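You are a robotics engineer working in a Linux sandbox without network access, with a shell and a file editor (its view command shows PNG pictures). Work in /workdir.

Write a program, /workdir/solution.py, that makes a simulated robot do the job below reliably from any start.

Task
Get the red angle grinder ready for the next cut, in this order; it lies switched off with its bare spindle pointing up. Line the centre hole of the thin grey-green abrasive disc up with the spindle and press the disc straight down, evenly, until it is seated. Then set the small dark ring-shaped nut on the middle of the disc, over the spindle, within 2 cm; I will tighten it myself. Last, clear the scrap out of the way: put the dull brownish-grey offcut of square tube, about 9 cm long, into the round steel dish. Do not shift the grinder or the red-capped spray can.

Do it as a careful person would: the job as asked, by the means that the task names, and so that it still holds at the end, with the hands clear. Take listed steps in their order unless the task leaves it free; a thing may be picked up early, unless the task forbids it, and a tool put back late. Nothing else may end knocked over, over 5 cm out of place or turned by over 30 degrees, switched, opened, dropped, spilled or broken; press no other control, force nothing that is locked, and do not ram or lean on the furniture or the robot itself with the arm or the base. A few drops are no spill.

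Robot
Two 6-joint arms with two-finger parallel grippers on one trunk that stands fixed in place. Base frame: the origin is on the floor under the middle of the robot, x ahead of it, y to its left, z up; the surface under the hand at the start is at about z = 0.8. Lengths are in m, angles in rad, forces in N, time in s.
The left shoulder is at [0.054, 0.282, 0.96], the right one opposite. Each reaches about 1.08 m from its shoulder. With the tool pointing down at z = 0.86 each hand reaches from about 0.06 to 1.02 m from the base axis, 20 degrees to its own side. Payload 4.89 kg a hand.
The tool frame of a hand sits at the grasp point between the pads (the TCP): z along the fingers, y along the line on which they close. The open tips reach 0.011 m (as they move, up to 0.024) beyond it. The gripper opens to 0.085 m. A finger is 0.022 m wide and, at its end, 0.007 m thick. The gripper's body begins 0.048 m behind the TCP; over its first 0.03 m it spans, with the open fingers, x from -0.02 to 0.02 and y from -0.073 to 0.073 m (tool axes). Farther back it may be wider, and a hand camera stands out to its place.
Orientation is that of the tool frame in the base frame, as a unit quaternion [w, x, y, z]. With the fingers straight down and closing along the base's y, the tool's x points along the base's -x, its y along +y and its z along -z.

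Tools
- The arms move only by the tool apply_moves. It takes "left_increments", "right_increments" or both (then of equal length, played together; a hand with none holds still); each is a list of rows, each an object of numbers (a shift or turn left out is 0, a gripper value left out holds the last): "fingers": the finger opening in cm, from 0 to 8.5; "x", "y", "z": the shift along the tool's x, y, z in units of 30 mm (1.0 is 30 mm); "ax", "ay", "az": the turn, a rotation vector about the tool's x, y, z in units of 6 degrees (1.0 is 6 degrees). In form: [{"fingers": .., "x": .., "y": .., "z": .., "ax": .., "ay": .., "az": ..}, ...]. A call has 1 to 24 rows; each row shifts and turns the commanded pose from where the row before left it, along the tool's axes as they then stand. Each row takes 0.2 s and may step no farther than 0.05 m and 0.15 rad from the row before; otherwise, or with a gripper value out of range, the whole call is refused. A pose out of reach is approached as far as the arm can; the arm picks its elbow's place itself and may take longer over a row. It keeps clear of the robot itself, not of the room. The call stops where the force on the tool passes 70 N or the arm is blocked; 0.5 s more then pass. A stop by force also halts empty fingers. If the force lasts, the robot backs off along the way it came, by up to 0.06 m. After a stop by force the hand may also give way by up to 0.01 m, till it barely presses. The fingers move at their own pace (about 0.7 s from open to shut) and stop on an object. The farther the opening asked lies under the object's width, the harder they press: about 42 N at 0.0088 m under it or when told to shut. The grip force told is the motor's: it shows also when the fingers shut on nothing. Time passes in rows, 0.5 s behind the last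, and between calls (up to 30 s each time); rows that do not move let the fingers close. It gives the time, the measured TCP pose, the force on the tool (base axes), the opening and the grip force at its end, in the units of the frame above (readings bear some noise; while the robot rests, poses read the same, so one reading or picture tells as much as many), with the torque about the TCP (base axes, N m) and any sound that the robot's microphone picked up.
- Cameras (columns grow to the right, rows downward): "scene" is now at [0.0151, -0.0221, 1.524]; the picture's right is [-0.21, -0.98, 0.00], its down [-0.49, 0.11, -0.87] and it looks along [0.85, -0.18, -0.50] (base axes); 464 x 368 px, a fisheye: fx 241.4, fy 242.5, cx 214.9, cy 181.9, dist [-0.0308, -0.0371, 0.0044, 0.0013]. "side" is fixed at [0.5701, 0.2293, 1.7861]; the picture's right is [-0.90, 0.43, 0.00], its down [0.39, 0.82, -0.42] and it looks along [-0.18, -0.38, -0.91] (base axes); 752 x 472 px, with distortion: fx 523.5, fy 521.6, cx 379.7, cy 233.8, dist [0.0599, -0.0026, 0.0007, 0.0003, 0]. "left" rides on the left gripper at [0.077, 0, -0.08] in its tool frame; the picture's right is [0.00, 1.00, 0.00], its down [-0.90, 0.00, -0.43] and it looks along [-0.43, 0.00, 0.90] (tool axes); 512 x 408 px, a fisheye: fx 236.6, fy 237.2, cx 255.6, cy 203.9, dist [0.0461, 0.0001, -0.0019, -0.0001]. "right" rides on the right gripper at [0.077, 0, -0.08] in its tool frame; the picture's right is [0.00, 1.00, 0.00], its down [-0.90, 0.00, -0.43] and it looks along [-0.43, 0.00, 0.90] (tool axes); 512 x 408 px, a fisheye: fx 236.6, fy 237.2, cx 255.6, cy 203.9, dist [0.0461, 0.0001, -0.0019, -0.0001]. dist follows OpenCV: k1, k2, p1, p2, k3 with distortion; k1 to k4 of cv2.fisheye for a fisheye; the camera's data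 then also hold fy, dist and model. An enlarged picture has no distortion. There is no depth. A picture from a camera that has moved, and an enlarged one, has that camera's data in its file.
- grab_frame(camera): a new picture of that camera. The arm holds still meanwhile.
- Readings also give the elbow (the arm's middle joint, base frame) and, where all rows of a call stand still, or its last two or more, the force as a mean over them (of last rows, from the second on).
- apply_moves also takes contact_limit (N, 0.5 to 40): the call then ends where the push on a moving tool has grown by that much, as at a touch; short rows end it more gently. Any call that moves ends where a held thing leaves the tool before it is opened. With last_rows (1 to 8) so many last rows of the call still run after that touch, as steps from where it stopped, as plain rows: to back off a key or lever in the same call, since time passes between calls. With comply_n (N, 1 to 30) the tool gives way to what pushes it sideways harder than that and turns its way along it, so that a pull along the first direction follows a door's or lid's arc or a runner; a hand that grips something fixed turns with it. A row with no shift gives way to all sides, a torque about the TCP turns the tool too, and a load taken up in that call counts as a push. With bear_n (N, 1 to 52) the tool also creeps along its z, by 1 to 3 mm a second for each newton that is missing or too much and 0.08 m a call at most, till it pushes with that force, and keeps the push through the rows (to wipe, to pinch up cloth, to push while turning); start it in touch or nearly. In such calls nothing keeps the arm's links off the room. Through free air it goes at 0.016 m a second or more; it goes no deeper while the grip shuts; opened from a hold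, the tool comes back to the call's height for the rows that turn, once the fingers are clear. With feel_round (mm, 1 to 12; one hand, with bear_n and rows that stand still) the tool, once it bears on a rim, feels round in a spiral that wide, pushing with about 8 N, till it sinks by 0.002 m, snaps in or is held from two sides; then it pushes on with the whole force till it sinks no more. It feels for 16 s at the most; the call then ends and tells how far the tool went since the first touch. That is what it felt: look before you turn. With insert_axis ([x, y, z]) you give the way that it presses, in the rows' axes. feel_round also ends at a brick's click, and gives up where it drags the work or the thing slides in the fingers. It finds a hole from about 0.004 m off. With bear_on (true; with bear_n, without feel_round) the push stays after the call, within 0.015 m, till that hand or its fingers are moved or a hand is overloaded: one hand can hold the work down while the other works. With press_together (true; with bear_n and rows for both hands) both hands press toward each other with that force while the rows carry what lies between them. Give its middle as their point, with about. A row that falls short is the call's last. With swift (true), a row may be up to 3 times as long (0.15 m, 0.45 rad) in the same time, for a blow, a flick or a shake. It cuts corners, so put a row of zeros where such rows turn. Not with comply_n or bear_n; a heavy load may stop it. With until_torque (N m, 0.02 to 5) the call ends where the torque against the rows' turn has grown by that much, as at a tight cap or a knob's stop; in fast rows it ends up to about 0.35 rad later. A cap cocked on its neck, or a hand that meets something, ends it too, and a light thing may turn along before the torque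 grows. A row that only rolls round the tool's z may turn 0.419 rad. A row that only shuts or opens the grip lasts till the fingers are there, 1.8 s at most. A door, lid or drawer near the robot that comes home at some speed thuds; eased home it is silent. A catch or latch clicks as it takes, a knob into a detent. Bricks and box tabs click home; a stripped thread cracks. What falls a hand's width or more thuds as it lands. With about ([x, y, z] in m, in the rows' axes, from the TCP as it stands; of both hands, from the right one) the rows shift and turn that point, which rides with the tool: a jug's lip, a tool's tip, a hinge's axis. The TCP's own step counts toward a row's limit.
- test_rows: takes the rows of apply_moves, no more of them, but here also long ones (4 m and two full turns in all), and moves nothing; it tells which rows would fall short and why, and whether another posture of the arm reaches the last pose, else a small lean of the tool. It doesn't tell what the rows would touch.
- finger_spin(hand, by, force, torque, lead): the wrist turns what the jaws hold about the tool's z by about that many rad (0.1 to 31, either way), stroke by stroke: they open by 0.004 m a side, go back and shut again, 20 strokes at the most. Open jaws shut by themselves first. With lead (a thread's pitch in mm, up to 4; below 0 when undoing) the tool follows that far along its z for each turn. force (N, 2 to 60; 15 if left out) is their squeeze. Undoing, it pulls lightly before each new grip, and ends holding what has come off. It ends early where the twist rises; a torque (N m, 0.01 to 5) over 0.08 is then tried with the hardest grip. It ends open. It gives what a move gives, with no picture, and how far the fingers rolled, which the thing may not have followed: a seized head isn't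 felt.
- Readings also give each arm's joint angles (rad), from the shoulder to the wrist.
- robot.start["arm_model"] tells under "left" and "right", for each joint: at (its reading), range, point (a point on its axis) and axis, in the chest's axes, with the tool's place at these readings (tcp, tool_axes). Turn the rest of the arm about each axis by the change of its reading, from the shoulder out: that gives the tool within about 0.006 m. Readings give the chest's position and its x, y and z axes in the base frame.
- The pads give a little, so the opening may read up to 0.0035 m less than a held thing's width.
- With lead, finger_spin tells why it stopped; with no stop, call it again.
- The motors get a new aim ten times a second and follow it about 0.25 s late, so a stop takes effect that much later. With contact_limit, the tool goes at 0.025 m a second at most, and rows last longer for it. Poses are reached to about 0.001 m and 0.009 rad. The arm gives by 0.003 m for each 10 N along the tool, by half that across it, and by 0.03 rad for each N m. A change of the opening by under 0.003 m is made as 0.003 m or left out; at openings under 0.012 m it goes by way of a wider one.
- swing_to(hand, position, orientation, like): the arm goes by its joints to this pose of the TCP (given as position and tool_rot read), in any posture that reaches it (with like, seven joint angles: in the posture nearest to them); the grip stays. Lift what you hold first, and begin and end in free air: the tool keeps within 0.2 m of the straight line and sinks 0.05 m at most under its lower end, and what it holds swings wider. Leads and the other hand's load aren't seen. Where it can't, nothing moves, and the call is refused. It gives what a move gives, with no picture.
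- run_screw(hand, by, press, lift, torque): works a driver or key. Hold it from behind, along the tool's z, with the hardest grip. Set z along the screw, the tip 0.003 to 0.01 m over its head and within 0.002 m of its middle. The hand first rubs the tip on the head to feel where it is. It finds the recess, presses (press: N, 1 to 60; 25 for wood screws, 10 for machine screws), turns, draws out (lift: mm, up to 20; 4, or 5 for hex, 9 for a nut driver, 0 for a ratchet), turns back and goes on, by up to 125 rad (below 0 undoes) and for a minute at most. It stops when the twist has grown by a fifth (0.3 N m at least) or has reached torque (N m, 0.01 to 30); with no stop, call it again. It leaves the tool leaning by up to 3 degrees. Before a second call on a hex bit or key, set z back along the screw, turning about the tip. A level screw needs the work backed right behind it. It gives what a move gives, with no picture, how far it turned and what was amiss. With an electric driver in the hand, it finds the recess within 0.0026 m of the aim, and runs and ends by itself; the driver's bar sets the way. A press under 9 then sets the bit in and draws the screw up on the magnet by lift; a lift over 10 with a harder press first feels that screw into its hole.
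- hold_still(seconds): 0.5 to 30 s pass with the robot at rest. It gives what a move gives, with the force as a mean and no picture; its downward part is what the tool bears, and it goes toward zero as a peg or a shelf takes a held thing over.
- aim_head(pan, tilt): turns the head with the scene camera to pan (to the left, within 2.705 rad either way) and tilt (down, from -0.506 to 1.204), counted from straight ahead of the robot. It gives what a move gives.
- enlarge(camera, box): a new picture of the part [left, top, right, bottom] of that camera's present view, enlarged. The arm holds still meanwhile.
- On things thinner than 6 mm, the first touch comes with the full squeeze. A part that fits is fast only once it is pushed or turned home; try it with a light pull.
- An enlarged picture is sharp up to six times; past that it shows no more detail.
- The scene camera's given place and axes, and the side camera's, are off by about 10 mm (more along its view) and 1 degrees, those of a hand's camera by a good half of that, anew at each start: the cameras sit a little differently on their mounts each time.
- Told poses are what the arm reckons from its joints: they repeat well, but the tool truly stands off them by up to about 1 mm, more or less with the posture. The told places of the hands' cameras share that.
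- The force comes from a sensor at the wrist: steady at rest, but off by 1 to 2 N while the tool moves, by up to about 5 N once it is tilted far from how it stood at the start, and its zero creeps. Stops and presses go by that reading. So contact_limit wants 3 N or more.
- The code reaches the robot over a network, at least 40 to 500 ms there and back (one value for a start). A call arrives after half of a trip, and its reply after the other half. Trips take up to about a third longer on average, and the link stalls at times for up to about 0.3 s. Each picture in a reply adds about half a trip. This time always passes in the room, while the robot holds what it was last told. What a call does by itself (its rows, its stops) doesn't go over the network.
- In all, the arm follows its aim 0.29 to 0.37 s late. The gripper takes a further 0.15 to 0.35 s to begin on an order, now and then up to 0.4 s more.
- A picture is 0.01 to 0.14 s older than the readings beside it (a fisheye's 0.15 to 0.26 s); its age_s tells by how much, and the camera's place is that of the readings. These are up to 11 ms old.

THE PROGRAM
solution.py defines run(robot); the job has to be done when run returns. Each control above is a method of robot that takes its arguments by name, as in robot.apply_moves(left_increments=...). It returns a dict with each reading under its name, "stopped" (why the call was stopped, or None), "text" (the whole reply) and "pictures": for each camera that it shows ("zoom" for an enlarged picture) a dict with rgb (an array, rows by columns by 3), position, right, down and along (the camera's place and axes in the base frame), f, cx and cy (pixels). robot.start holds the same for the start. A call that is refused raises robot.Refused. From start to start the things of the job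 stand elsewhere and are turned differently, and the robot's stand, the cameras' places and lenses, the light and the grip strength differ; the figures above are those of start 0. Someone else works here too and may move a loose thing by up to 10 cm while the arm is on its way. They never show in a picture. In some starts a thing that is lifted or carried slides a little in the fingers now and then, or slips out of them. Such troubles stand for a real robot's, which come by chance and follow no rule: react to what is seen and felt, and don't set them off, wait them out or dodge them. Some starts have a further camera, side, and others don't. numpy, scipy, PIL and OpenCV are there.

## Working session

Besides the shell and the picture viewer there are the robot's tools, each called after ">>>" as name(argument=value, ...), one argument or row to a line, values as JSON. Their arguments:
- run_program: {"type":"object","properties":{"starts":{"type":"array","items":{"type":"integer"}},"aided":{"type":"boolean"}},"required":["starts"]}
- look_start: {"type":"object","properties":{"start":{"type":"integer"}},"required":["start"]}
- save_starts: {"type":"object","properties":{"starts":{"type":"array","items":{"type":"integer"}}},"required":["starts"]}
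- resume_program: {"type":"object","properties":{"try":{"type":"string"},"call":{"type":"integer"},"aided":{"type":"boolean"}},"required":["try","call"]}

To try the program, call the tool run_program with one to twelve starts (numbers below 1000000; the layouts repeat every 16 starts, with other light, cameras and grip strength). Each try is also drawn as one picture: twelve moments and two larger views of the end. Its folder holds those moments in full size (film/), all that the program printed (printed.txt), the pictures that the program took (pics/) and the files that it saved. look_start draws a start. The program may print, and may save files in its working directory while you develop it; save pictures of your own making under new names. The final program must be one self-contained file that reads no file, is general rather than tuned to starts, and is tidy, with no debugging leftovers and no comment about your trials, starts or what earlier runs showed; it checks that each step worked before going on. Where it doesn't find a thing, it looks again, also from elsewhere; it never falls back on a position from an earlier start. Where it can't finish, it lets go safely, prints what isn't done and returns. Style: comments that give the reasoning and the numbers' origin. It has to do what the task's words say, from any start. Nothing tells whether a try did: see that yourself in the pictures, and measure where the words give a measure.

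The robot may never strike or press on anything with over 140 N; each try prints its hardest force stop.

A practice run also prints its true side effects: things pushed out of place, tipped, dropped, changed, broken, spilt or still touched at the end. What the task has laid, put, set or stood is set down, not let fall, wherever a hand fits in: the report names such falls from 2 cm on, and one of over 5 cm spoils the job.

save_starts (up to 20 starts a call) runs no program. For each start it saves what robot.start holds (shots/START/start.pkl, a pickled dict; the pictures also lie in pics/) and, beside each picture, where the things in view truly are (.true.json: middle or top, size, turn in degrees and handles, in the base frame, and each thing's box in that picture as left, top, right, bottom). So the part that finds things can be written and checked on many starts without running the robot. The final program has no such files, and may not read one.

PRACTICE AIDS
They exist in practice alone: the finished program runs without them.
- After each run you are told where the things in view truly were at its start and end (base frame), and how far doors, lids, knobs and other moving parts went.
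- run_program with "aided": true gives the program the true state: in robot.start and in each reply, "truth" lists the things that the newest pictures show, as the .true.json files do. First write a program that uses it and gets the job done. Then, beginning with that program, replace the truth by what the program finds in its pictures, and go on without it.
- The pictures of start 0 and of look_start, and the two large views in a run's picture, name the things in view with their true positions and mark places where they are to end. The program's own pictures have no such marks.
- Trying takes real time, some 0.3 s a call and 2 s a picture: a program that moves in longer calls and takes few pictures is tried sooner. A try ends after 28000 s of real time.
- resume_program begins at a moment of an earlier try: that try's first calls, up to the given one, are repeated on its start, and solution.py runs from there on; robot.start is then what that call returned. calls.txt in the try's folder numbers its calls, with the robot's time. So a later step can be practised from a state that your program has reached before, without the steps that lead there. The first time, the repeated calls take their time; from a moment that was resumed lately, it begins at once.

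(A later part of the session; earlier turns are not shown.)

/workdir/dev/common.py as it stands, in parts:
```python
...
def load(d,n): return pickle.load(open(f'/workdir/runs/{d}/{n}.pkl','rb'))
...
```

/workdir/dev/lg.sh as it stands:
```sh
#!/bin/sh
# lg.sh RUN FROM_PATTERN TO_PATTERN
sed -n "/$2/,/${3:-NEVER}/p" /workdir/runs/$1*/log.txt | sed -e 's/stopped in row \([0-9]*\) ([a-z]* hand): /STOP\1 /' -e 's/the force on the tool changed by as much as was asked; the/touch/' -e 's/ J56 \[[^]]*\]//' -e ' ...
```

```bash
cd /workdir; sh dev/lg.sh 018 'brake' | head -130
```

```text
#81 142.0 brake:813 R n1 [0.5205 -0.3003 1.1141] F [-1.1 -2.5 3.2] op 0.0 
#82 145.8 brake:815 R n15 [0.479 0.0631 0.9077] F [-0.9 -0.5 2.5] op 0.0 
#83 146.7 brake:816 R n1 [0.4782 0.0624 0.8982] F [-1.8 -0.7 2.5] op 0.0 
#84 147.9 brake:817 R n2 [0.4782 0.0623 0.8984] F [-1.6 -0.7 2.6] op 0.0 
#85 150.5 brake:819 R n11 [0.4785 0.062 0.8909] F [-0.7 -1.7 3.2] op 0.0 cl3 STOP10 touch 
#86 152.3 brake:821 R n5 [0.4788 0.062 0.8909] F [-1.7 -2.8 5.2] op 0.0 {'bear_n': 5.1 'bear_on': True 'insert_axis': [0.006146291331009995 0.9987803390657395 0.048990380
#87 153.6 put_nut_on_spindle:833 L n3 [0.4334 0.1771 0.9314] F [-0.5 0.3 -0.4] op 0.0316 
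#89 155.2 put_nut_on_spindle:833 L n3 [0.4775 0.1399 0.9324] F [-0.6 0.9 -0.6] op 0.0316 
 PIN put_nut_on_spindle:835 disc [30 31] -> [0.4913 0.1244 0.8788] -1 [0.65] 0.64 TRUE [0.492 0.124 0.877] 0
#91 156.9 put_nut_on_spindle:837 L n3 [0.4919 0.1245 0.9174] F [-0.1 0.6 -0.1] op 0.0316 
#92 157.8 put_nut_on_spindle:840 L n1 [0.4921 0.1245 0.9164] F [-0.1 0.6 -0.3] op 0.0316 
 PIN put_nut_on_spindle:841 nut [32] -> [0.4923 0.1234 0.8978] 0 [0.45] 0.86 TRUE [0.493 0.124 0.894] 0
#94 159.3 put_nut_on_spindle:844 L n2 [0.4906 0.1256 0.916] F [0.2 0.4 -0.5] op 0.0316 
#95 160.5 put_nut_on_spindle:844 L n2 [0.4911 0.1252 0.9157] F [0.1 0.1 0.0] op 0.0316 
#96 161.9 put_nut_on_spindle:845 L n7 [0.4907 0.125 0.9141] F [0.0 -0.2 -0.2] op 0.0316 cl3 STOP4 touch c 
#97 162.9 put_nut_on_spindle:840 L n1 [0.4912 0.1256 0.9163] F [0.2 0.5 -0.3] op 0.0316 
 PIN put_nut_on_spindle:841 nut [33] -> [0.4911 0.125 0.8976] 0 [0.47] 0.89 TRUE [0.492 0.125 0.893] 1
#99 164.4 put_nut_on_spindle:844 L n2 [0.4915 0.125 0.9172] F [0.2 1.0 -0.5] op 0.0316 
#100 166.0 put_nut_on_spindle:845 L n7 [0.4911 0.1248 0.9147] F [0.0 0.2 -0.2] op 0.0316 cl3 STOP5 touch c 
#101 167.0 put_nut_on_spindle:840 L n1 [0.4911 0.1248 0.9181] F [0.2 0.5 -0.7] op 0.0316 
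 PIN put_nut_on_spindle:841 nut [34] -> [0.4913 0.1241 0.8986] 0 [0.43] 0.87 TRUE [0.492 0.124 0.894] 0
#103 168.3 put_nut_on_spindle:844 L n2 [0.4917 0.1251 0.9162] F [-0.8 -0.8 -0.7] op 0.0316 
#104 169.5 put_nut_on_spindle:844 L n2 [0.4916 0.1249 0.9166] F [-0.5 0.4 -0.3] op 0.0316 
#105 171.3 put_nut_on_spindle:845 L n7 [0.4916 0.1245 0.9148] F [-0.4 0.1 0.2] op 0.0316 cl3 STOP6 touch c 
#106 172.3 put_nut_on_spindle:840 L n1 [0.4917 0.1245 0.9175] F [0.3 0.5 -0.5] op 0.0316 
 PIN put_nut_on_spindle:841 nut [35] -> [0.4916 0.1241 0.8987] 0 [0.44] 0.88 TRUE [0.492 0.124 0.894] 0
#108 173.7 put_nut_on_spindle:844 L n2 [0.4909 0.1256 0.9175] F [-0.8 0.1 0.1] op 0.0316 
#109 174.8 put_nut_on_spindle:844 L n2 [0.491 0.1251 0.9172] F [0.7 0.7 -0.5] op 0.0316 
#110 176.4 put_nut_on_spindle:845 L n7 [0.491 0.1251 0.9148] F [0.8 -0.3 -0.4] op 0.0316 cl3 STOP5 touch c 
#111 177.4 put_nut_on_spindle:840 L n1 [0.4909 0.1251 0.9174] F [-0.3 0.4 -1.1] op 0.0316 
 PIN put_nut_on_spindle:841 nut [36] -> [0.4912 0.1244 0.8986] 0 [0.45] 0.88 TRUE [0.492 0.125 0.894] 0
#113 178.8 put_nut_on_spindle:844 L n2 [0.4908 0.1248 0.9172] F [0.1 -0.6 -0.8] op 0.0316 
#114 180.0 put_nut_on_spindle:844 L n2 [0.4904 0.1248 0.9179] F [-0.2 0.1 0.3] op 0.0316 
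#115 181.5 put_nut_on_spindle:845 L n7 [0.4907 0.1248 0.9151] F [1.0 -0.1 0.5] op 0.0316 cl3 STOP5 touch c 
#116 182.5 put_nut_on_spindle:840 L n1 [0.4907 0.1247 0.9172] F [-0.1 0.5 -0.1] op 0.0316 
 PIN put_nut_on_spindle:841 nut [37] -> [0.4915 0.1238 0.8981] 0 [0.45] 0.88 TRUE [0.492 0.124 0.893] 1
#118 183.9 put_nut_on_spindle:844 L n2 [0.4905 0.1259 0.9182] F [0.2 0.1 -1.5] op 0.0316 
#119 185.1 put_nut_on_spindle:844 L n2 [0.4909 0.1251 0.917] F [-1.0 -0.1 -0.6] op 0.0316 
#120 186.3 put_nut_on_spindle:844 L n2 [0.4912 0.1253 0.9173] F [0.6 0.1 -0.2] op 0.0316 
#121 187.4 put_nut_on_spindle:844 L n2 [0.4914 0.1262 0.9173] F [0.8 0.0 -0.7] op 0.0316 
#122 188.6 put_nut_on_spindle:844 L n2 [0.4906 0.1263 0.9173] F [0.3 0.3 -0.4] op 0.0316 
#123 189.8 put_nut_on_spindle:844 L n2 [0.4912 0.1256 0.9171] F [-1.6 0.4 -0.7] op 0.0316 
#124 190.9 put_nut_on_spindle:844 L n2 [0.4912 0.1256 0.9173] F [0.7 0.1 -0.7] op 0.0316 
#125 192.1 put_nut_on_spindle:844 L n2 [0.4913 0.1257 0.9171] F [0.2 -0.1 -0.4] op 0.0316 
#126 193.3 put_nut_on_spindle:845 L n7 [0.4913 0.1257 0.917] F [0.1 -0.4 0.1] op 0.0316 cl3 STOP3 touch c 
#127 194.3 put_nut_on_spindle:840 L n1 [0.4912 0.1258 0.917] F [0.2 0.2 -0.5] op 0.0316 
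 PIN put_nut_on_spindle:841 nut [38] -> [0.4922 0.1246 0.8987] 0 [0.43] 0.85 TRUE [0.492 0.125 0.893] 1
#129 195.7 put_nut_on_spindle:844 L n2 [0.4898 0.1254 0.9179] F [0.3 0.4 0.0] op 0.0316 
#130 196.8 put_nut_on_spindle:844 L n2 [0.4909 0.1257 0.9177] F [-0.5 0.4 -1.2] op 0.0316 
#131 198.0 put_nut_on_spindle:844 L n2 [0.4899 0.1261 0.9174] F [0.3 0.9 -0.4] op 0.0316 
#132 199.2 put_nut_on_spindle:844 L n2 [0.4897 0.126 0.9172] F [0.2 0.5 0.3] op 0.0316 
#133 200.3 put_nut_on_spindle:844 L n2 [0.4905 0.1255 0.9173] F [0.3 0.6 -0.8] op 0.0316 
#134 201.0 put_nut_on_spindle:845 L n7 [0.4891 0.1236 0.9181] F [-1.5 -1.7 0.0] op 0.0273 cl3 STOP1 the held thing left the tool; the commanded pose is now the 
#135 202.4 withdraw:935 L n1 [0.4894 0.1245 0.9182] F [0.0 -0.2 -0.6] op 0.04 
#136 204.3 rise:640 L n5 [0.4895 0.124 1.0842] F [0.9 0.1 -0.2] op 0.04 
#137 209.1 travel:650 L n20 [0.5197 0.3002 1.1154] F [0.0 0.6 -1.0] op 0.04 
#138 211.2 withdraw:938 R n7 [0.4724 0.0331 0.8927] F [-0.7 -1.5 2.4] op 0.0 
#139 213.0 rise:640 R n5 [0.4724 0.0338 1.0854] F [-1.9 -0.8 1.5] op 0.0 
#140 215.6 park:658 R n9 [0.5208 -0.2991 1.1145] F [-1.4 -1.8 2.6] op 0.0 
#141 218.2 travel:650 L n9 [0.5692 0.1975 0.9788] F [0.4 0.3 -0.6] op 0.04 
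#143 220.4 travel:650 L n6 [0.5691 0.0564 0.9797] F [0.5 1.3 -0.1] op 0.04 
#145 222.1 travel:650 L n4 [0.5692 0.1268 0.9797] F [0.4 -0.4 -0.8] op 0.04 
 NOD [0.4921 0.1242 0.8959] hub [0.4913 0.1244 0.8775] [0.58 0.2 0.17] TRUE [0.492 0.123 0.891] 2
#147 224.6 travel:650 L n6 [0.4932 0.2566 0.95] F [0.2 0.4 -0.2] op 0.04 
#148 225.7 brake:813 R n1 [0.5207 -0.2991 1.1144] F [-1.0 -1.6 2.0] op 0.0 
#149 229.5 brake:815 R n15 [0.4767 0.0591 0.9062] F [-1.0 -0.8 2.5] op 0.0 
#150 230.4 brake:816 R n1 [0.478 0.0595 0.8983] F [-0.8 -1.7 2.2] op 0.0 
#151 231.6 brake:817 R n2 [0.4778 0.0597 0.8985] F [-0.9 -1.5 2.2] op 0.0 
#152 234.7 brake:819 R n11 [0.4775 0.0596 0.889] F [-1.6 -1.9 3.4] op 0.0 cl3 STOP11 touch 
#153 236.4 brake:821 R n5 [0.4779 0.06 0.8892] F [-1.9 -3.0 4.4] op 0.0 {'bear_n': 4.7 'bear_on': True 'insert_axis': [0.005468041138215973 0.9984930910021145 0.054604466
#154 241.2 travel:650 L n20 [0.4912 0.1243 0.9399] F [0.5 -0.6 -0.5] op 0.04 
#155 242.2 fit_nut:880 L n1 [0.4912 0.1244 0.9402] F [0.8 -0.2 -1.0] op 0.04 
#156 243.5 fit_nut:881 L n3 [0.4923 0.1233 0.9153] F [0.4 0.9 0.1] op 0.04 
#157 244.4 run_nut_down:856 L n1 [0.4924 0.1233 0.9155] F [0.3 0.7 0.6] op 0.04 
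#159 247.0 run_nut_down:859 L n8 [0.4924 0.1238 0.9156] F [0.1 0.6 -0.9] op 0.04 
 PIN run_nut_down:861 nut [42 43] -> [0.4912 0.1234 0.8956] -4 [0.42] 0.64 TRUE [0.492 0.124 0.891] 1
#161 249.8 run_nut_down:865 L n8 [0.4927 0.1241 0.9157] F [0.4 0.2 0.0] op 0.04 
#162 251.0 run_nut_down:866 L n2 [0.4906 0.1232 0.9137] F [-0.1 0.4 -0.8] op 0.04 
#163 252.1 run_nut_down:866 L n2 [0.4918 0.1233 0.9136] F [-0.3 0.2 -0.6] op 0.04 
#164 253.3 run_nut_down:866 L n2 [0.4916 0.1233 0.9141] F [-0.4 0.5 -0.2] op 0.04 
#165 255.0 run_nut_down:867 L n1 [0.4917 0.1233 0.9143] F [0.0 0.4 -0.3] op 0.0319 
#166 259.4 run_nut_down:870 L n14 [0.4919 0.1235 0.9127] F [1.3 0.1 0.2] op 0.0316 {'until_torque': 0.06} RF 3.5 0.8893
#167 260.8 run_nut_down:856 L n1 [0.4918 0.1236 0.9127] F [0.5 0.3 -0.1] op 0.0403 
#169 263.3 run_nut_down:859 L n8 [0.4917 0.1233 0.9126] F [0.4 0.1 -0.4] op 0.0403 
 PIN run_nut_down:861 nut [44 45] -> [0.4921 0.1227 0.8947] 10 [0.32] 0.61 TRUE [0.492 0.123 0.89] 2
#171 265.3 run_nut_down:865 L n5 [0.4917 0.1232 0.9124] F [-0.1 -0.2 0.0] op 0.0403 
#172 266.5 run_nut_down:866 L n2 [0.4918 0.1231 0.9133] F [0.5 0.2 -0.1] op 0.0403 
#173 267.9 run_nut_down:867 L n1 [0.4916 0.123 0.9133] F [0.4 0.7 0.2] op 0.0316 
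#174 271.5 run_nut_down:870 L n14 [0.4916 0.1229 0.9116] F [-0.4 -0.9 0.0] op 0.0316 {'until_torque': 0.06} RF 5.8 0.8887
#175 272.9 run_nut_down:856 L n1 [0.4916 0.123 0.9116] F [-0.2 -0.5 0.0] op 0.0409 
#177 275.4 run_nut_down:859 L n8 [0.4921 0.1225 0.9118] F [0.6 0.3 -0.8] op 0.0409 
 PIN run_nut_down:861 nut [46 47] -> [0.4916 0.1252 0.8933] -1 [0.28] 0.69 TRUE [0.492 0.124 0.889] 1
#179 277.5 run_nut_down:865 L n5 [0.4918 0.1224 0.9121] F [0.0 0.3 -0.8] op 0.0409 
#180 278.6 run_nut_down:866 L n2 [0.4919 0.1261 0.9108] F [0.1 0.1 -0.1] op 0.0409 
#181 279.8 run_nut_down:866 L n2 [0.491 0.1255 0.9115] F [0.2 0.5 -0.1] op 0.0409 
#182 280.9 run_nut_down:866 L n2 [0.4921 0.1257 0.9113] F [0.3 -0.1 0.0] op 0.0409 
#183 282.1 run_nut_down:866 L n2 [0.4911 0.1251 0.9114] F [1.0 0.3 -0.8] op 0.0409 
#184 283.4 run_nut_down:867 L n1 [0.4906 0.1248 0.9114] F [-1.6 -0.1 -0.6] op 0.0313 
#185 285.7 run_nut_down:870 L n14 [0.4922 0.1249 0.9112] F [0.8 1.2 -0.1] op 0.0313 {'until_torque': 0.06} STOP5 the torque grew by the amount asked; the commanded pose i
#186 287.1 run_nut_down:856 L n1 [0.4922 0.1249 0.9112] F [0.5 0.6 0.1] op 0.0409 
#188 289.6 run_nut_down:859 L n8 [0.492 0.1247 0.9113] F [0.4 0.6 0.4] op 0.0409 
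 PIN run_nut_down:861 nut [48 49] -> [0.4914 0.1253 0.893 ] -6 [0.44] 0.62 TRUE [0.492 0.124 0.888] 1
#190 293.1 run_nut_down:865 L n12 [0.4915 0.1247 0.9113] F [0.5 -0.3 0.2] op 0.0409 
#191 294.2 run_nut_down:866 L n2 [0.492 0.1252 0.9112] F [-0.2 -0.4 -0.7] op 0.0409 
#192 295.4 run_nut_down:866 L n2 [0.4923 0.1252 0.9112] F [0.1 0.9 -0.2] op 0.0409 
#193 296.6 run_nut_down:866 L n2 [0.4913 0.1257 0.9116] F [0.1 0.5 -0.3] op 0.0409 
#194 298.1 run_nut_down:867 L n1 [0.4906 0.1253 0.9117] F [-2.2 -0.9 -0.1] op 0.0319 
#195 303.3 run_nut_down:870 L n14 [0.4905 0.1259 0.9101] F [-3.9 0.5 3.2] op 0.0319 {'until_torque': 0.06} RF 2.5 0.8874
#196 305.1 run_nut_down:856 L n1 [0.4905 0.126 0.9101] F [0.2 0.5 -0.6] op 0.0409 
#198 307.7 run_nut_down:859 L n8 [0.4912 0.1251 0.9096] F [0.7 0.8 -0.4] op 0.0409 
 PIN run_nut_down:861 nut [50 51] -> [0.4917 0.1285 0.8919] 9 [0.4] 0.66 TRUE [0.492 0.127 0.887] 1
#200 309.9 run_nut_down:865 L n5 [0.4915 0.1256 0.9097] F [0.2 0.9 -0.1] op 0.0409 
#201 311.1 run_nut_down:866 L n2 [0.4922 0.1284 0.9098] F [-0.2 -0.3 -0.4] op 0.0409 
#202 312.2 run_nut_down:866 L n2 [0.4914 0.1286 0.9106] F [0.2 0.4 -1.0] op 0.0409 
#203 313.6 run_nut_down:867 L n1 [0.4909 0.1284 0.9107] F [-1.9 -0.9 -1.0] op 0.0316 
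#204 319.5 run_nut_down:870 L n14 [0.4913 0.1277 0.9092] F [-0.7 -2.9 0.0] op 0.0316 {'until_torque': 0.06} RF 4.3 0.8857
#205 320.9 run_nut_down:856 L n1 [0.4916 0.1285 0.9089] F [0.1 -0.4 -0.6] op 0.0409 
#207 323.6 run_nut_down:859 L n8 [0.4916 0.1282 0.9086] F [0.2 0.2 -0.2] op 0.0409 
 PIN run_nut_down:861 nut [52 53] -> [0.4919 0.1285 0.8904] 6 [0.37] 0.64 TRUE [0.492 0.127 0.886] 1
#209 325.6 run_nut_down:865 L n5 [0.4912 0.1281 0.9085] F [-0.1 0.3 0.0] op 0.0409 
#210 326.8 run_nut_down:866 L n2 [0.4919 0.1286 0.9085] F [0.9 0.0 -0.7] op 0.0409 
#211 328.2 run_nut_down:867 L n1 [0.4911 0.1282 0.9085] F [-1.6 -2.2 -0.3] op 0.0313 
#212 330.0 run_nut_down:870 L n14 [0.4919 0.1284 0.9084] F [0.0 -0.8 -0.3] op 0.0313 {'until_torque': 0.06} STOP4 the torque grew by the amount asked; the commanded pose 
#213 331.3 run_nut_down:856 L n1 [0.4918 0.1284 0.9085] F [-0.1 -0.4 -0.4] op 0.0409 
#215 333.9 run_nut_down:859 L n8 [0.4919 0.1284 0.9088] F [-0.1 0.1 0.0] op 0.0409 
 PIN run_nut_down:861 nut [54 55] -> [0.4928 0.1274 0.8906] -5 [0.47] 0.6 TRUE [0.492 0.127 0.886] 1
#217 337.1 run_nut_down:865 L n11 [0.492 0.1289 0.9083] F [-0.5 0.0 -0.2] op 0.0409 
#218 338.3 run_nut_down:866 L n2 [0.4926 0.1274 0.9093] F [-0.5 0.4 -0.2] op 0.0409 
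#219 339.6 run_nut_down:867 L n1 [0.4921 0.1272 0.9094] F [-2.3 -0.4 -0.1] op 0.0319 
#220 345.4 run_nut_down:870 L n14 [0.4922 0.1271 0.9081] F [-2.2 -2.3 -0.3] op 0.0319 {'until_torque': 0.06} RF 5.8 0.885
```

```bash
cd /workdir; sh dev/lg.sh 018 '#220 ' | grep -E 'until_torque|PIN|NOD|brake|heard|Trace|Error' | cut -c1-190; grep -n "grinder\|Grinder" runs/018_start1/printed.txt | head
```

```text
#220 345.4 run_nut_down:870 L n14 [0.4922 0.1271 0.9081] F [-2.2 -2.3 -0.3] op 0.0319 {'until_torque': 0.06} RF 5.8 0.885
 PIN run_nut_down:861 nut [56 57] -> [0.4918 0.1278 0.8895] 5 [0.41] 0.44 TRUE [0.492 0.127 0.885] 0
#229 359.7 run_nut_down:870 L n14 [0.4914 0.1275 0.9066] F [-1.4 -3.0 2.0] op 0.0319 {'until_torque': 0.06} RF 5.6 0.8854
 PIN run_nut_down:861 nut [58 59] -> [0.4916 0.1276 0.8885] 6 [0.43] 0.59 TRUE [0.492 0.127 0.884] 0
#236 371.8 run_nut_down:870 L n14 [0.4911 0.1276 0.905] F [-0.7 -2.2 0.2] op 0.0319 {'until_torque': 0.06} RF 5.1 0.8852
 PIN run_nut_down:861 nut [60 61] -> [0.4921 0.127 0.8869] 1 [0.38] 0.63 TRUE [0.492 0.127 0.882] 0
#244 381.9 run_nut_down:870 L n14 [0.4918 0.1265 0.905] F [-0.1 0.0 -0.5] op 0.0316 {'until_torque': 0.06} STOP3 the torque grew by the amount asked; the commanded pose i
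 PIN run_nut_down:861 nut [62 63] -> [0.4929 0.1275 0.8875] -5 [0.31] 0.55 TRUE [0.492 0.127 0.882] 0
#252 392.4 run_nut_down:870 L n14 [0.492 0.1266 0.906] F [-1.0 0.0 -0.2] op 0.0313 {'until_torque': 0.06} STOP2 the torque grew by the amount asked; the commanded pose is
 PIN run_nut_down:861 nut [64 65] -> [0.4917 0.1263 0.887 ] 0 [0.35] 0.57 TRUE [0.492 0.127 0.882] 0
#260 402.8 run_nut_down:870 L n14 [0.4923 0.1264 0.9052] F [0.8 0.4 0.1] op 0.0313 {'until_torque': 0.06} STOP2 the torque grew by the amount asked; the commanded pose is
 PIN run_nut_down:861 nut [66 67] -> [0.4928 0.1278 0.8868] -4 [0.35] 0.62 TRUE [0.492 0.127 0.882] 0
#268 413.2 run_nut_down:870 L n14 [0.4921 0.1268 0.9047] F [-1.2 -0.1 -0.1] op 0.0313 {'until_torque': 0.06} STOP2 the torque grew by the amount asked; the commanded pose
 NOD [0.4924 0.1264 0.8869] hub [0.4913 0.1244 0.8775] [0.6 0.21 0.15] TRUE [0.492 0.126 0.882] 2
#282 437.7 brake:813 R n1 [0.5196 -0.3002 1.114] F [-0.6 -2.9 2.2] op 0.0 
#283 441.4 brake:815 R n15 [0.478 0.0603 0.9082] F [-1.3 -1.3 2.5] op 0.0 
#284 442.4 brake:816 R n1 [0.4764 0.06 0.8976] F [-1.1 -1.4 2.4] op 0.0 
#285 443.6 brake:817 R n2 [0.4768 0.0598 0.8978] F [-0.8 -1.3 1.8] op 0.0 
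#286 446.6 brake:819 R n11 [0.4773 0.0606 0.8884] F [-1.6 -1.7 3.2] op 0.0 cl3 STOP11 touch 
#287 448.4 brake:821 R n5 [0.4774 0.0605 0.8882] F [-1.6 -1.6 5.8] op 0.0 {'bear_n': 4.3 'bear_on': True 'insert_axis': [0.005919704014799257 0.9986400679966001 0.0517974
 PIN run_nut_down:861 nut [71 72] -> [0.4924 0.1265 0.8869] -5 [0.37] 0.54 TRUE [0.492 0.126 0.882] 2
#298 468.1 run_nut_down:870 L n14 [0.4919 0.1263 0.9044] F [-0.4 0.6 -0.8] op 0.0316 {'until_torque': 0.06} STOP14 the torque grew by the amount asked; the commanded pose
 PIN run_nut_down:861 nut [73 74] -> [0.4915 0.1271 0.8873] -1 [0.29] 0.52 TRUE [0.492 0.127 0.882] 1
#306 477.4 run_nut_down:870 L n14 [0.4918 0.1269 0.9059] F [0.3 0.8 -0.7] op 0.0313 {'until_torque': 0.06} STOP2 the torque grew by the amount asked; the commanded pose i
 PIN run_nut_down:861 nut [75 76] -> [0.492 0.1267 0.8869] 9 [0.41] 0.44 TRUE [0.492 0.127 0.882] 1
#313 487.0 run_nut_down:870 L n14 [0.4921 0.1265 0.906] F [0.7 0.2 -0.3] op 0.0313 {'until_torque': 0.06} STOP2 the torque grew by the amount asked; the commanded pose is
 PIN run_nut_down:861 nut [77 78] -> [0.4927 0.1281 0.8871] -2 [0.4] 0.62 TRUE [0.492 0.127 0.882] 1
#322 498.3 run_nut_down:870 L n14 [0.4923 0.1273 0.905] F [-1.2 -0.4 -0.1] op 0.0316 {'until_torque': 0.06} STOP2 the torque grew by the amount asked; the commanded pose 
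 NOD [0.4926 0.1274 0.8867] hub [0.4913 0.1244 0.8775] [0.63 0.19 0.18] TRUE [0.492 0.127 0.882] 2
#336 522.5 brake:813 R n1 [0.5193 -0.2998 1.1144] F [-0.4 -2.2 2.9] op 0.0 
#337 526.2 brake:815 R n15 [0.4782 0.06 0.9087] F [-0.9 -0.9 2.5] op 0.0 
#338 527.3 brake:816 R n1 [0.478 0.0603 0.8976] F [-1.5 -1.4 1.9] op 0.0 
#339 528.4 brake:817 R n2 [0.4779 0.0603 0.8979] F [-1.6 -1.3 1.7] op 0.0 
#340 531.4 brake:819 R n11 [0.4781 0.0599 0.8869] F [-1.8 -1.3 2.6] op 0.0 cl3 
 NOD [0.4928 0.1275 0.8867] hub [0.4913 0.1244 0.8775] [0.65 0.19 0.17] TRUE [0.492 0.127 0.882] 2
#354 552.0 brake:813 R n1 [0.52 -0.3004 1.1144] F [-0.7 -2.7 1.9] op 0.0 
#355 555.8 brake:815 R n15 [0.4777 0.0608 0.9087] F [-1.4 -1.0 2.8] op 0.0 
#356 556.8 brake:816 R n1 [0.477 0.0598 0.8972] F [-1.1 -1.3 2.2] op 0.0 
#357 557.9 brake:817 R n2 [0.477 0.0598 0.8974] F [-1.2 -1.0 2.1] op 0.0 
#358 561.0 brake:819 R n10 [0.4777 0.0606 0.8884] F [-1.1 -1.2 3.6] op 0.0 cl3 STOP10 touch 
#359 562.8 brake:821 R n5 [0.4778 0.0606 0.8884] F [-0.9 -1.3 3.4] op 0.0 {'bear_n': 4.6 'bear_on': True 'insert_axis': [0.00303498631457097 0.9986684447394573 0.05149879
 PIN run_nut_down:861 nut [85 86] -> [0.4927 0.1278 0.8869] -2 [0.4] 0.54 TRUE [0.492 0.127 0.882] 1
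#370 580.0 run_nut_down:870 L n14 [0.4917 0.1278 0.9045] F [-1.2 -0.1 -0.4] op 0.0313 {'until_torque': 0.06} STOP3 the torque grew by the amount asked; the commanded pose
 PIN run_nut_down:861 nut [87 88] -> [0.4929 0.1281 0.8871] -2 [0.4] 0.47 TRUE [0.493 0.127 0.882] 2
#378 590.5 run_nut_down:870 L n14 [0.4922 0.1278 0.9053] F [-0.7 0.5 -0.4] op 0.0316 {'until_torque': 0.06} STOP2 the torque grew by the amount asked; the commanded pose 
 PIN run_nut_down:861 nut [89 90] -> [0.4932 0.128 0.887 ] 0 [0.42] 0.61 TRUE [0.493 0.127 0.882] 2
#389 604.4 run_nut_down:870 L n14 [0.4923 0.1272 0.9052] F [-0.3 -0.2 -0.4] op 0.0313 {'until_torque': 0.06} STOP2 the torque grew by the amount asked; the commanded pose
 PIN run_nut_down:861 nut [91 92] -> [0.493 0.1285 0.8874] -2 [0.39] 0.54 TRUE [0.493 0.128 0.882] 2
#398 615.8 run_nut_down:870 L n14 [0.4925 0.1276 0.906] F [-1.6 -0.1 -1.4] op 0.0316 {'until_torque': 0.06} STOP2 the torque grew by the amount asked; the commanded pose 
Traceback (most recent call last):
```

View /workdir/runs/018_start1/film.png

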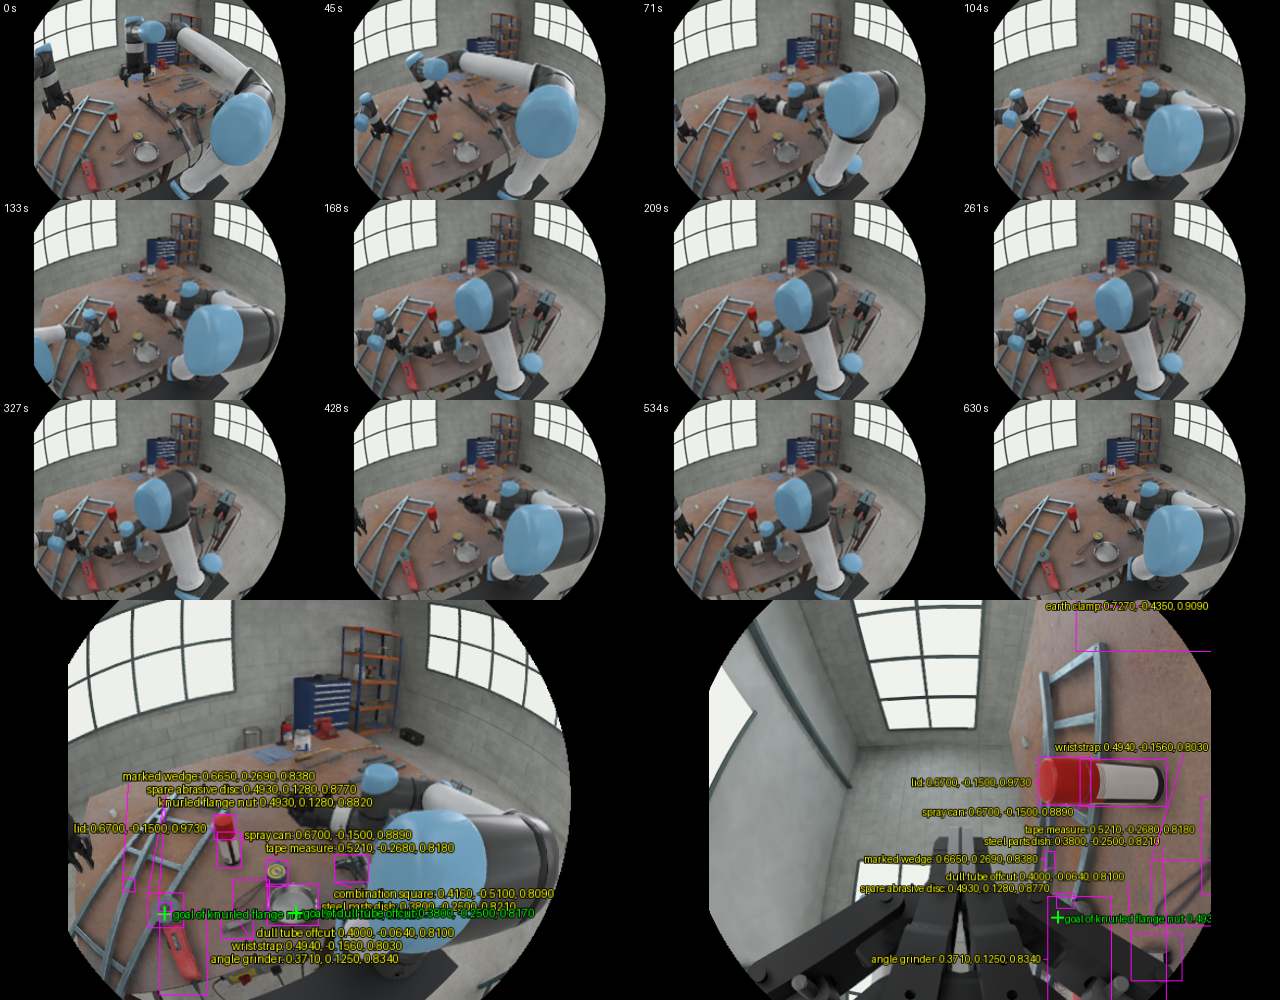

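```bash
cd /workdir; ls runs; grep -l finger_spin runs/*/solution.py; python3 - <<'E'
import pickle,glob
last=None
for f in sorted(glob.glob('runs/018_start1/v*.pkl')):
    d=pickle.load(open(f,'rb')); t=d['truth']
    g=t.get('angle grinder'); s=t.get('grinder spindle'); dd=t.get('spare abrasive disc')
    cur=({k:v for k,v in g.items() if k in('centre','turn','tilt','axis','yaw')} if g else None, s and s['centre'], dd and dd['centre'])
    if cur!=last: print(f[-7:-4],d['who'],cur)
    last=cur
print(g); print(s)
E
```

```text
002_start0
003_start0
004_start0
005_start0
006_start0
007_start0
008_start0
009_start0
010_start0
011_start0
012_start0
012_start1
012_start2
012_start3
012_start4
012_start5
012_start6
012_start7
013_start1
014_start1
015_start1
015_start2
016_start1
017_start1
018_start1
runs/009_start0/solution.py
000 survey:587 (None, [0.492, 0.125, 0.875], [0.67, -0.15, 1.0])
002 survey:587 ({'centre': [0.371, 0.131, 0.834], 'yaw': -3.0, 'tilt': 1}, [0.492, 0.125, 0.875], [0.67, -0.15, 1.0])
018 put_disc_on_spindle:746 ({'centre': [0.371, 0.131, 0.834], 'yaw': -3.0, 'tilt': 1}, [0.492, 0.125, 0.875], [0.491, 0.125, 0.903])
020 put_disc_on_spindle:752 ({'centre': [0.371, 0.131, 0.834], 'yaw': -3.0, 'tilt': 1}, [0.492, 0.125, 0.875], [0.493, 0.125, 0.902])
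021 put_disc_on_spindle:752 ({'centre': [0.371, 0.131, 0.834], 'yaw': -3.0, 'tilt': 1}, [0.492, 0.125, 0.875], [0.493, 0.126, 0.882])
022 put_disc_on_spindle:752 ({'centre': [0.371, 0.131, 0.834], 'yaw': -3.0, 'tilt': 1}, [0.492, 0.125, 0.875], [0.492, 0.126, 0.883])
023 fit_disc:792 ({'centre': [0.371, 0.131, 0.834], 'yaw': -3.0, 'tilt': 1}, [0.492, 0.125, 0.875], [0.492, 0.126, 0.877])
024 seek:621 ({'centre': [0.371, 0.131, 0.834], 'yaw': -3.0, 'tilt': 1}, [0.492, 0.125, 0.875], [0.492, 0.125, 0.877])
031 put_nut_on_spindle:834 ({'centre': [0.371, 0.13, 0.835], 'yaw': -3.0, 'tilt': 0}, [0.492, 0.124, 0.875], [0.492, 0.124, 0.877])
033 put_nut_on_spindle:841 ({'centre': [0.371, 0.131, 0.834], 'yaw': -3.0, 'tilt': 1}, [0.492, 0.125, 0.875], [0.492, 0.125, 0.877])
034 put_nut_on_spindle:841 ({'centre': [0.371, 0.13, 0.835], 'yaw': -3.0, 'tilt': 0}, [0.492, 0.125, 0.875], [0.492, 0.125, 0.877])
035 put_nut_on_spindle:841 ({'centre': [0.371, 0.13, 0.835], 'yaw': -3.0, 'tilt': 0}, [0.492, 0.124, 0.875], [0.492, 0.124, 0.877])
037 put_nut_on_spindle:841 ({'centre': [0.371, 0.13, 0.834], 'yaw': -2.0, 'tilt': 0}, [0.492, 0.125, 0.875], [0.492, 0.125, 0.877])
038 put_nut_on_spindle:841 ({'centre': [0.371, 0.129, 0.834], 'yaw': -2.0, 'tilt': 2}, [0.492, 0.123, 0.875], [0.492, 0.123, 0.877])
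039 close_views:633 ({'centre': [0.371, 0.129, 0.834], 'yaw': -2.0, 'tilt': 2}, [0.492, 0.124, 0.875], [0.492, 0.124, 0.877])
042 run_nut_down:858 ({'centre': [0.371, 0.129, 0.834], 'yaw': -2.0, 'tilt': 1}, [0.492, 0.124, 0.875], [0.492, 0.124, 0.877])
044 run_nut_down:858 ({'centre': [0.371, 0.129, 0.834], 'yaw': -2.0, 'tilt': 2}, [0.492, 0.124, 0.875], [0.492, 0.124, 0.877])
047 run_nut_down:860 ({'centre': [0.371, 0.129, 0.834], 'yaw': -2.0, 'tilt': 1}, [0.492, 0.124, 0.875], [0.492, 0.124, 0.877])
048 run_nut_down:858 ({'centre': [0.371, 0.129, 0.834], 'yaw': -2.0, 'tilt': 1}, [0.492, 0.125, 0.875], [0.492, 0.125, 0.877])
050 run_nut_down:858 ({'centre': [0.371, 0.13, 0.834], 'yaw': -2.0, 'tilt': 1}, [0.492, 0.127, 0.875], [0.492, 0.127, 0.877])
056 run_nut_down:858 ({'centre': [0.371, 0.13, 0.834], 'yaw': -1.0, 'tilt': 0}, [0.492, 0.127, 0.875], [0.492, 0.127, 0.877])
057 run_nut_down:860 ({'centre': [0.371, 0.129, 0.835], 'yaw': -1.0, 'tilt': 0}, [0.492, 0.127, 0.875], [0.492, 0.127, 0.877])
058 run_nut_down:858 ({'centre': [0.371, 0.13, 0.835], 'yaw': -1.0, 'tilt': 0}, [0.492, 0.127, 0.875], [0.492, 0.127, 0.877])
059 run_nut_down:860 ({'centre': [0.371, 0.129, 0.835], 'yaw': -1.0, 'tilt': 0}, [0.492, 0.127, 0.875], [0.492, 0.127, 0.877])
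060 run_nut_down:858 ({'centre': [0.371, 0.13, 0.834], 'yaw': -1.0, 'tilt': 0}, [0.492, 0.128, 0.875], [0.492, 0.128, 0.877])
061 run_nut_down:860 ({'centre': [0.371, 0.13, 0.835], 'yaw': -1.0, 'tilt': 0}, [0.492, 0.127, 0.875], [0.492, 0.127, 0.877])
062 run_nut_down:858 ({'centre': [0.371, 0.129, 0.834], 'yaw': -1.0, 'tilt': 0}, [0.492, 0.127, 0.875], [0.492, 0.127, 0.877])
064 run_nut_down:858 ({'centre': [0.371, 0.129, 0.834], 'yaw': -1.0, 'tilt': 1}, [0.492, 0.127, 0.875], [0.492, 0.127, 0.877])
065 run_nut_down:860 ({'centre': [0.371, 0.129, 0.835], 'yaw': -1.0, 'tilt': 0}, [0.492, 0.127, 0.875], [0.492, 0.127, 0.877])
066 run_nut_down:858 ({'centre': [0.371, 0.129, 0.834], 'yaw': -1.0, 'tilt': 0}, [0.492, 0.127, 0.875], [0.492, 0.127, 0.877])
068 close_views:633 ({'centre': [0.371, 0.128, 0.834], 'yaw': -1.0, 'tilt': 2}, [0.492, 0.126, 0.875], [0.492, 0.126, 0.877])
073 run_nut_down:858 ({'centre': [0.371, 0.127, 0.834], 'yaw': 0.0, 'tilt': 1}, [0.492, 0.126, 0.875], [0.492, 0.126, 0.877])
074 run_nut_down:860 ({'centre': [0.371, 0.127, 0.834], 'yaw': 0.0, 'tilt': 1}, [0.492, 0.127, 0.875], [0.492, 0.127, 0.877])
077 run_nut_down:858 ({'centre': [0.371, 0.127, 0.834], 'yaw': 0.0, 'tilt': 2}, [0.492, 0.127, 0.875], [0.492, 0.127, 0.877])
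078 run_nut_down:860 ({'centre': [0.371, 0.127, 0.834], 'yaw': 0.0, 'tilt': 1}, [0.492, 0.127, 0.875], [0.492, 0.127, 0.877])
079 close_views:633 ({'centre': [0.371, 0.127, 0.834], 'yaw': 0.0, 'tilt': 2}, [0.492, 0.127, 0.875], [0.492, 0.127, 0.877])
086 run_nut_down:860 ({'centre': [0.371, 0.127, 0.834], 'yaw': 1.0, 'tilt': 1}, [0.492, 0.127, 0.875], [0.492, 0.127, 0.877])
087 run_nut_down:858 ({'centre': [0.371, 0.126, 0.834], 'yaw': 1.0, 'tilt': 2}, [0.493, 0.127, 0.875], [0.493, 0.127, 0.877])
089 run_nut_down:858 ({'centre': [0.371, 0.126, 0.834], 'yaw': 1.0, 'tilt': 2}, [0.493, 0.128, 0.875], [0.493, 0.128, 0.877])
{'name': 'angle grinder', 'centre': [0.371, 0.126, 0.834], 'size': [0.301, 0.066, 0.069], 'yaw': 1.0, 'tilt': 2, 'foot_top_z': [0.799, 0.87]}
{'name': 'grinder spindle', 'centre': [0.493, 0.128, 0.875], 'moves': 'turns', 'axis': [0.0, -0.03, 1.0], 'pivot': [0.493, 0.128, 0.876], 'now': -357.7, 'shut_open': [0.0, 360.0]}
```

```bash
cd /workdir; sed -n 1,80p dev/base.py | head -90; sh dev/lg.sh 018 'seek:621' 'brake' | grep -E 'pick|PIN|FIND|travel' | head -50; sed -n 90,97p runs/018_start1/calls.txt | cut -c1-150
```

```text
import numpy as np, pickle, cv2
from scipy.spatial.transform import Rotation as Rot
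from scipy.optimize import least_squares
DOWN=np.array([[-1.,0,0],[0,1,0],[0,0,-1]])
def qmat(q): return Rot.from_quat([q[1],q[2],q[3],q[0]]).as_matrix()
def quat(R):
    x,y,z,w=Rot.from_matrix(R).as_quat(); return [float(w),float(x),float(y),float(z)]
def rot(v): return Rot.from_rotvec(v).as_matrix()
def Rz(a): return rot([0,0,a])
def level(h,up=1):
    z=np.array([np.cos(h),np.sin(h),0]); y=np.array([0,0,1.0*up]); return np.stack([np.cross(y,z),y,z],1)
def fk(m,chest,q):
    R=np.eye(3); t=np.zeros(3); pts=[]
    for at,p,a,qi in zip(m['at'],m['point'],m['axis'],q):
        p=np.array(p); a=np.array(a)
        pts.append(R@p+t+chest)
        if not a.any(): continue
        Q=rot(a/np.linalg.norm(a)*(qi-at))
        t=t+R@(p-Q@p); R=R@Q
    A=np.array(m['tool_axes']).T
    U,_,V=np.linalg.svd(A)
    return R@np.array(m['tcp'])+t+chest,R@(U@V),pts
def ik(m,chest,p,R,q0):
    idx=[0,1,3,4,5,6]
    def f(x):
        q=np.zeros(7); q[idx]=x
        pp,RR,_=fk(m,chest,q)
        return np.r_[pp-p,0.3*Rot.from_matrix(RR@R.T).as_rotvec()]
    s=least_squares(f,np.array(q0)[idx]); q=np.zeros(7); q[idx]=s.x
    return q,np.linalg.norm(s.fun)
class B:
    def __init__(s,robot): s.r=robot; s.last=robot.start; s.n=0
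    def pose(s,h): return np.array(s.last[h+'_position']),qmat(s.last[h+'_tool_rot'])
    def rows(s,h,p,R,step=0.04,ang=0.14,fingers=None):
        p0,R0=s.pose(h)
        rv=Rot.from_matrix(R0.T@R).as_rotvec()
        n=int(max(1,np.ceil(np.linalg.norm(p-p0)/step),np.ceil(np.linalg.norm(rv)/ang)))
        out=[];Rc=R0
        for i in range(n):
            d=Rc.T@(p-p0)/n/0.03; a=rv/n/np.radians(6)
            r=dict(x=d[0],y=d[1],z=d[2],ax=a[0],ay=a[1],az=a[2])
            if fingers is not None: r['fingers']=fingers
            out.append({k:float(v) for k,v in r.items()}); Rc=Rc@Rot.from_rotvec(rv/n).as_matrix()
        return out
    def show(s,h,tag=''):
        L=s.last
        print(tag,h,L[h+'_position'],L[h+'_tool_rot'],'F',L[h+'_contact_force'],'T',L[h+'_torque'],'op',L[h+'_opening'],L[h+'_grasp_force'],'q',L[h+'_joint angles'],L['stopped'],L['t'],[l for l in L['text'].split('\n') if not l.startswith(('left','right','chest','head','t:'))])
    def go(s,h,p,R,step=0.04,ang=0.14,**k):
        rows=s.rows(h,np.array(p,float),R,step,ang,fingers=k.pop('fingers',None))
        for i in range(0,len(rows),24):
            s.last=s.r.apply_moves(**{h+'_increments':rows[i:i+24]},**k)
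            if s.last['stopped']: break
        s.show(h,'go %s'%np.round(p,4))
    def raw(s,h,rows,**k):
        s.last=s.r.apply_moves(**{h+'_increments':rows},**k); s.show(h,'raw %s'%rows[:1])
    def save(s,r,name):
        r=dict(r); r['state']={k:v for k,v in s.last.items() if k!='pictures'}
        pickle.dump(r,open(name+'.pkl','wb'))
    def truth(s,r=None):
        r=r or s.r.start
        return {t['name']:t for t in r['truth']}
    def zoom(s,cam,P,half,name):
        r=s.r.grab_frame(camera=cam); s.save(r,name+'_f'); pic=r['pictures'][cam]
        u=project(pic,np.array([P]))[0]; H,W=pic['rgb'].shape[:2]
        u=np.clip(u,half,[W-half,H-half])
        z=s.r.enlarge(camera=cam,box=[int(u[0]-half),int(u[1]-half),int(u[0]+half),int(u[1]+half)]); s.save(z,name)
        return z
def project(pic,P):
    A=np.stack([pic['right'],pic['down'],pic['along']]); c=(np.asarray(P,float)-pic['position'])@A.T
    fx=pic['f']; fy=pic.get('fy',fx); m=pic.get('model')
    if m=='fisheye':
        r=np.hypot(c[...,0],c[...,1]); th=np.arctan2(r,c[...,2]); k=pic['dist']
        s=th*(1+k[0]*th**2+k[1]*th**4+k[2]*th**6+k[3]*th**8)/np.maximum(r,1e-12)
        x,y=c[...,0]*s,c[...,1]*s
    else:
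        x,y=c[...,0]/c[...,2],c[...,1]/c[...,2]
        if m=='radial':
            k=pic['dist']; r2=x*x+y*y; s=1+k[0]*r2+k[1]*r2**2+k[4]*r2**3
            x,y=x*s+2*k[2]*x*y+k[3]*(r2+2*x*x),y*s+k[2]*(r2+2*y*y)+2*k[3]*x*y
    return np.stack([fx*x+pic['cx'],fy*y+pic['cy']],-1)
90 155.3 s enlarge
91 156.9 s apply_moves
92 157.8 s apply_moves
93 158.0 s enlarge
94 159.3 s apply_moves
95 160.5 s apply_moves
96 161.9 s apply_moves
97 162.9 s apply_moves
```

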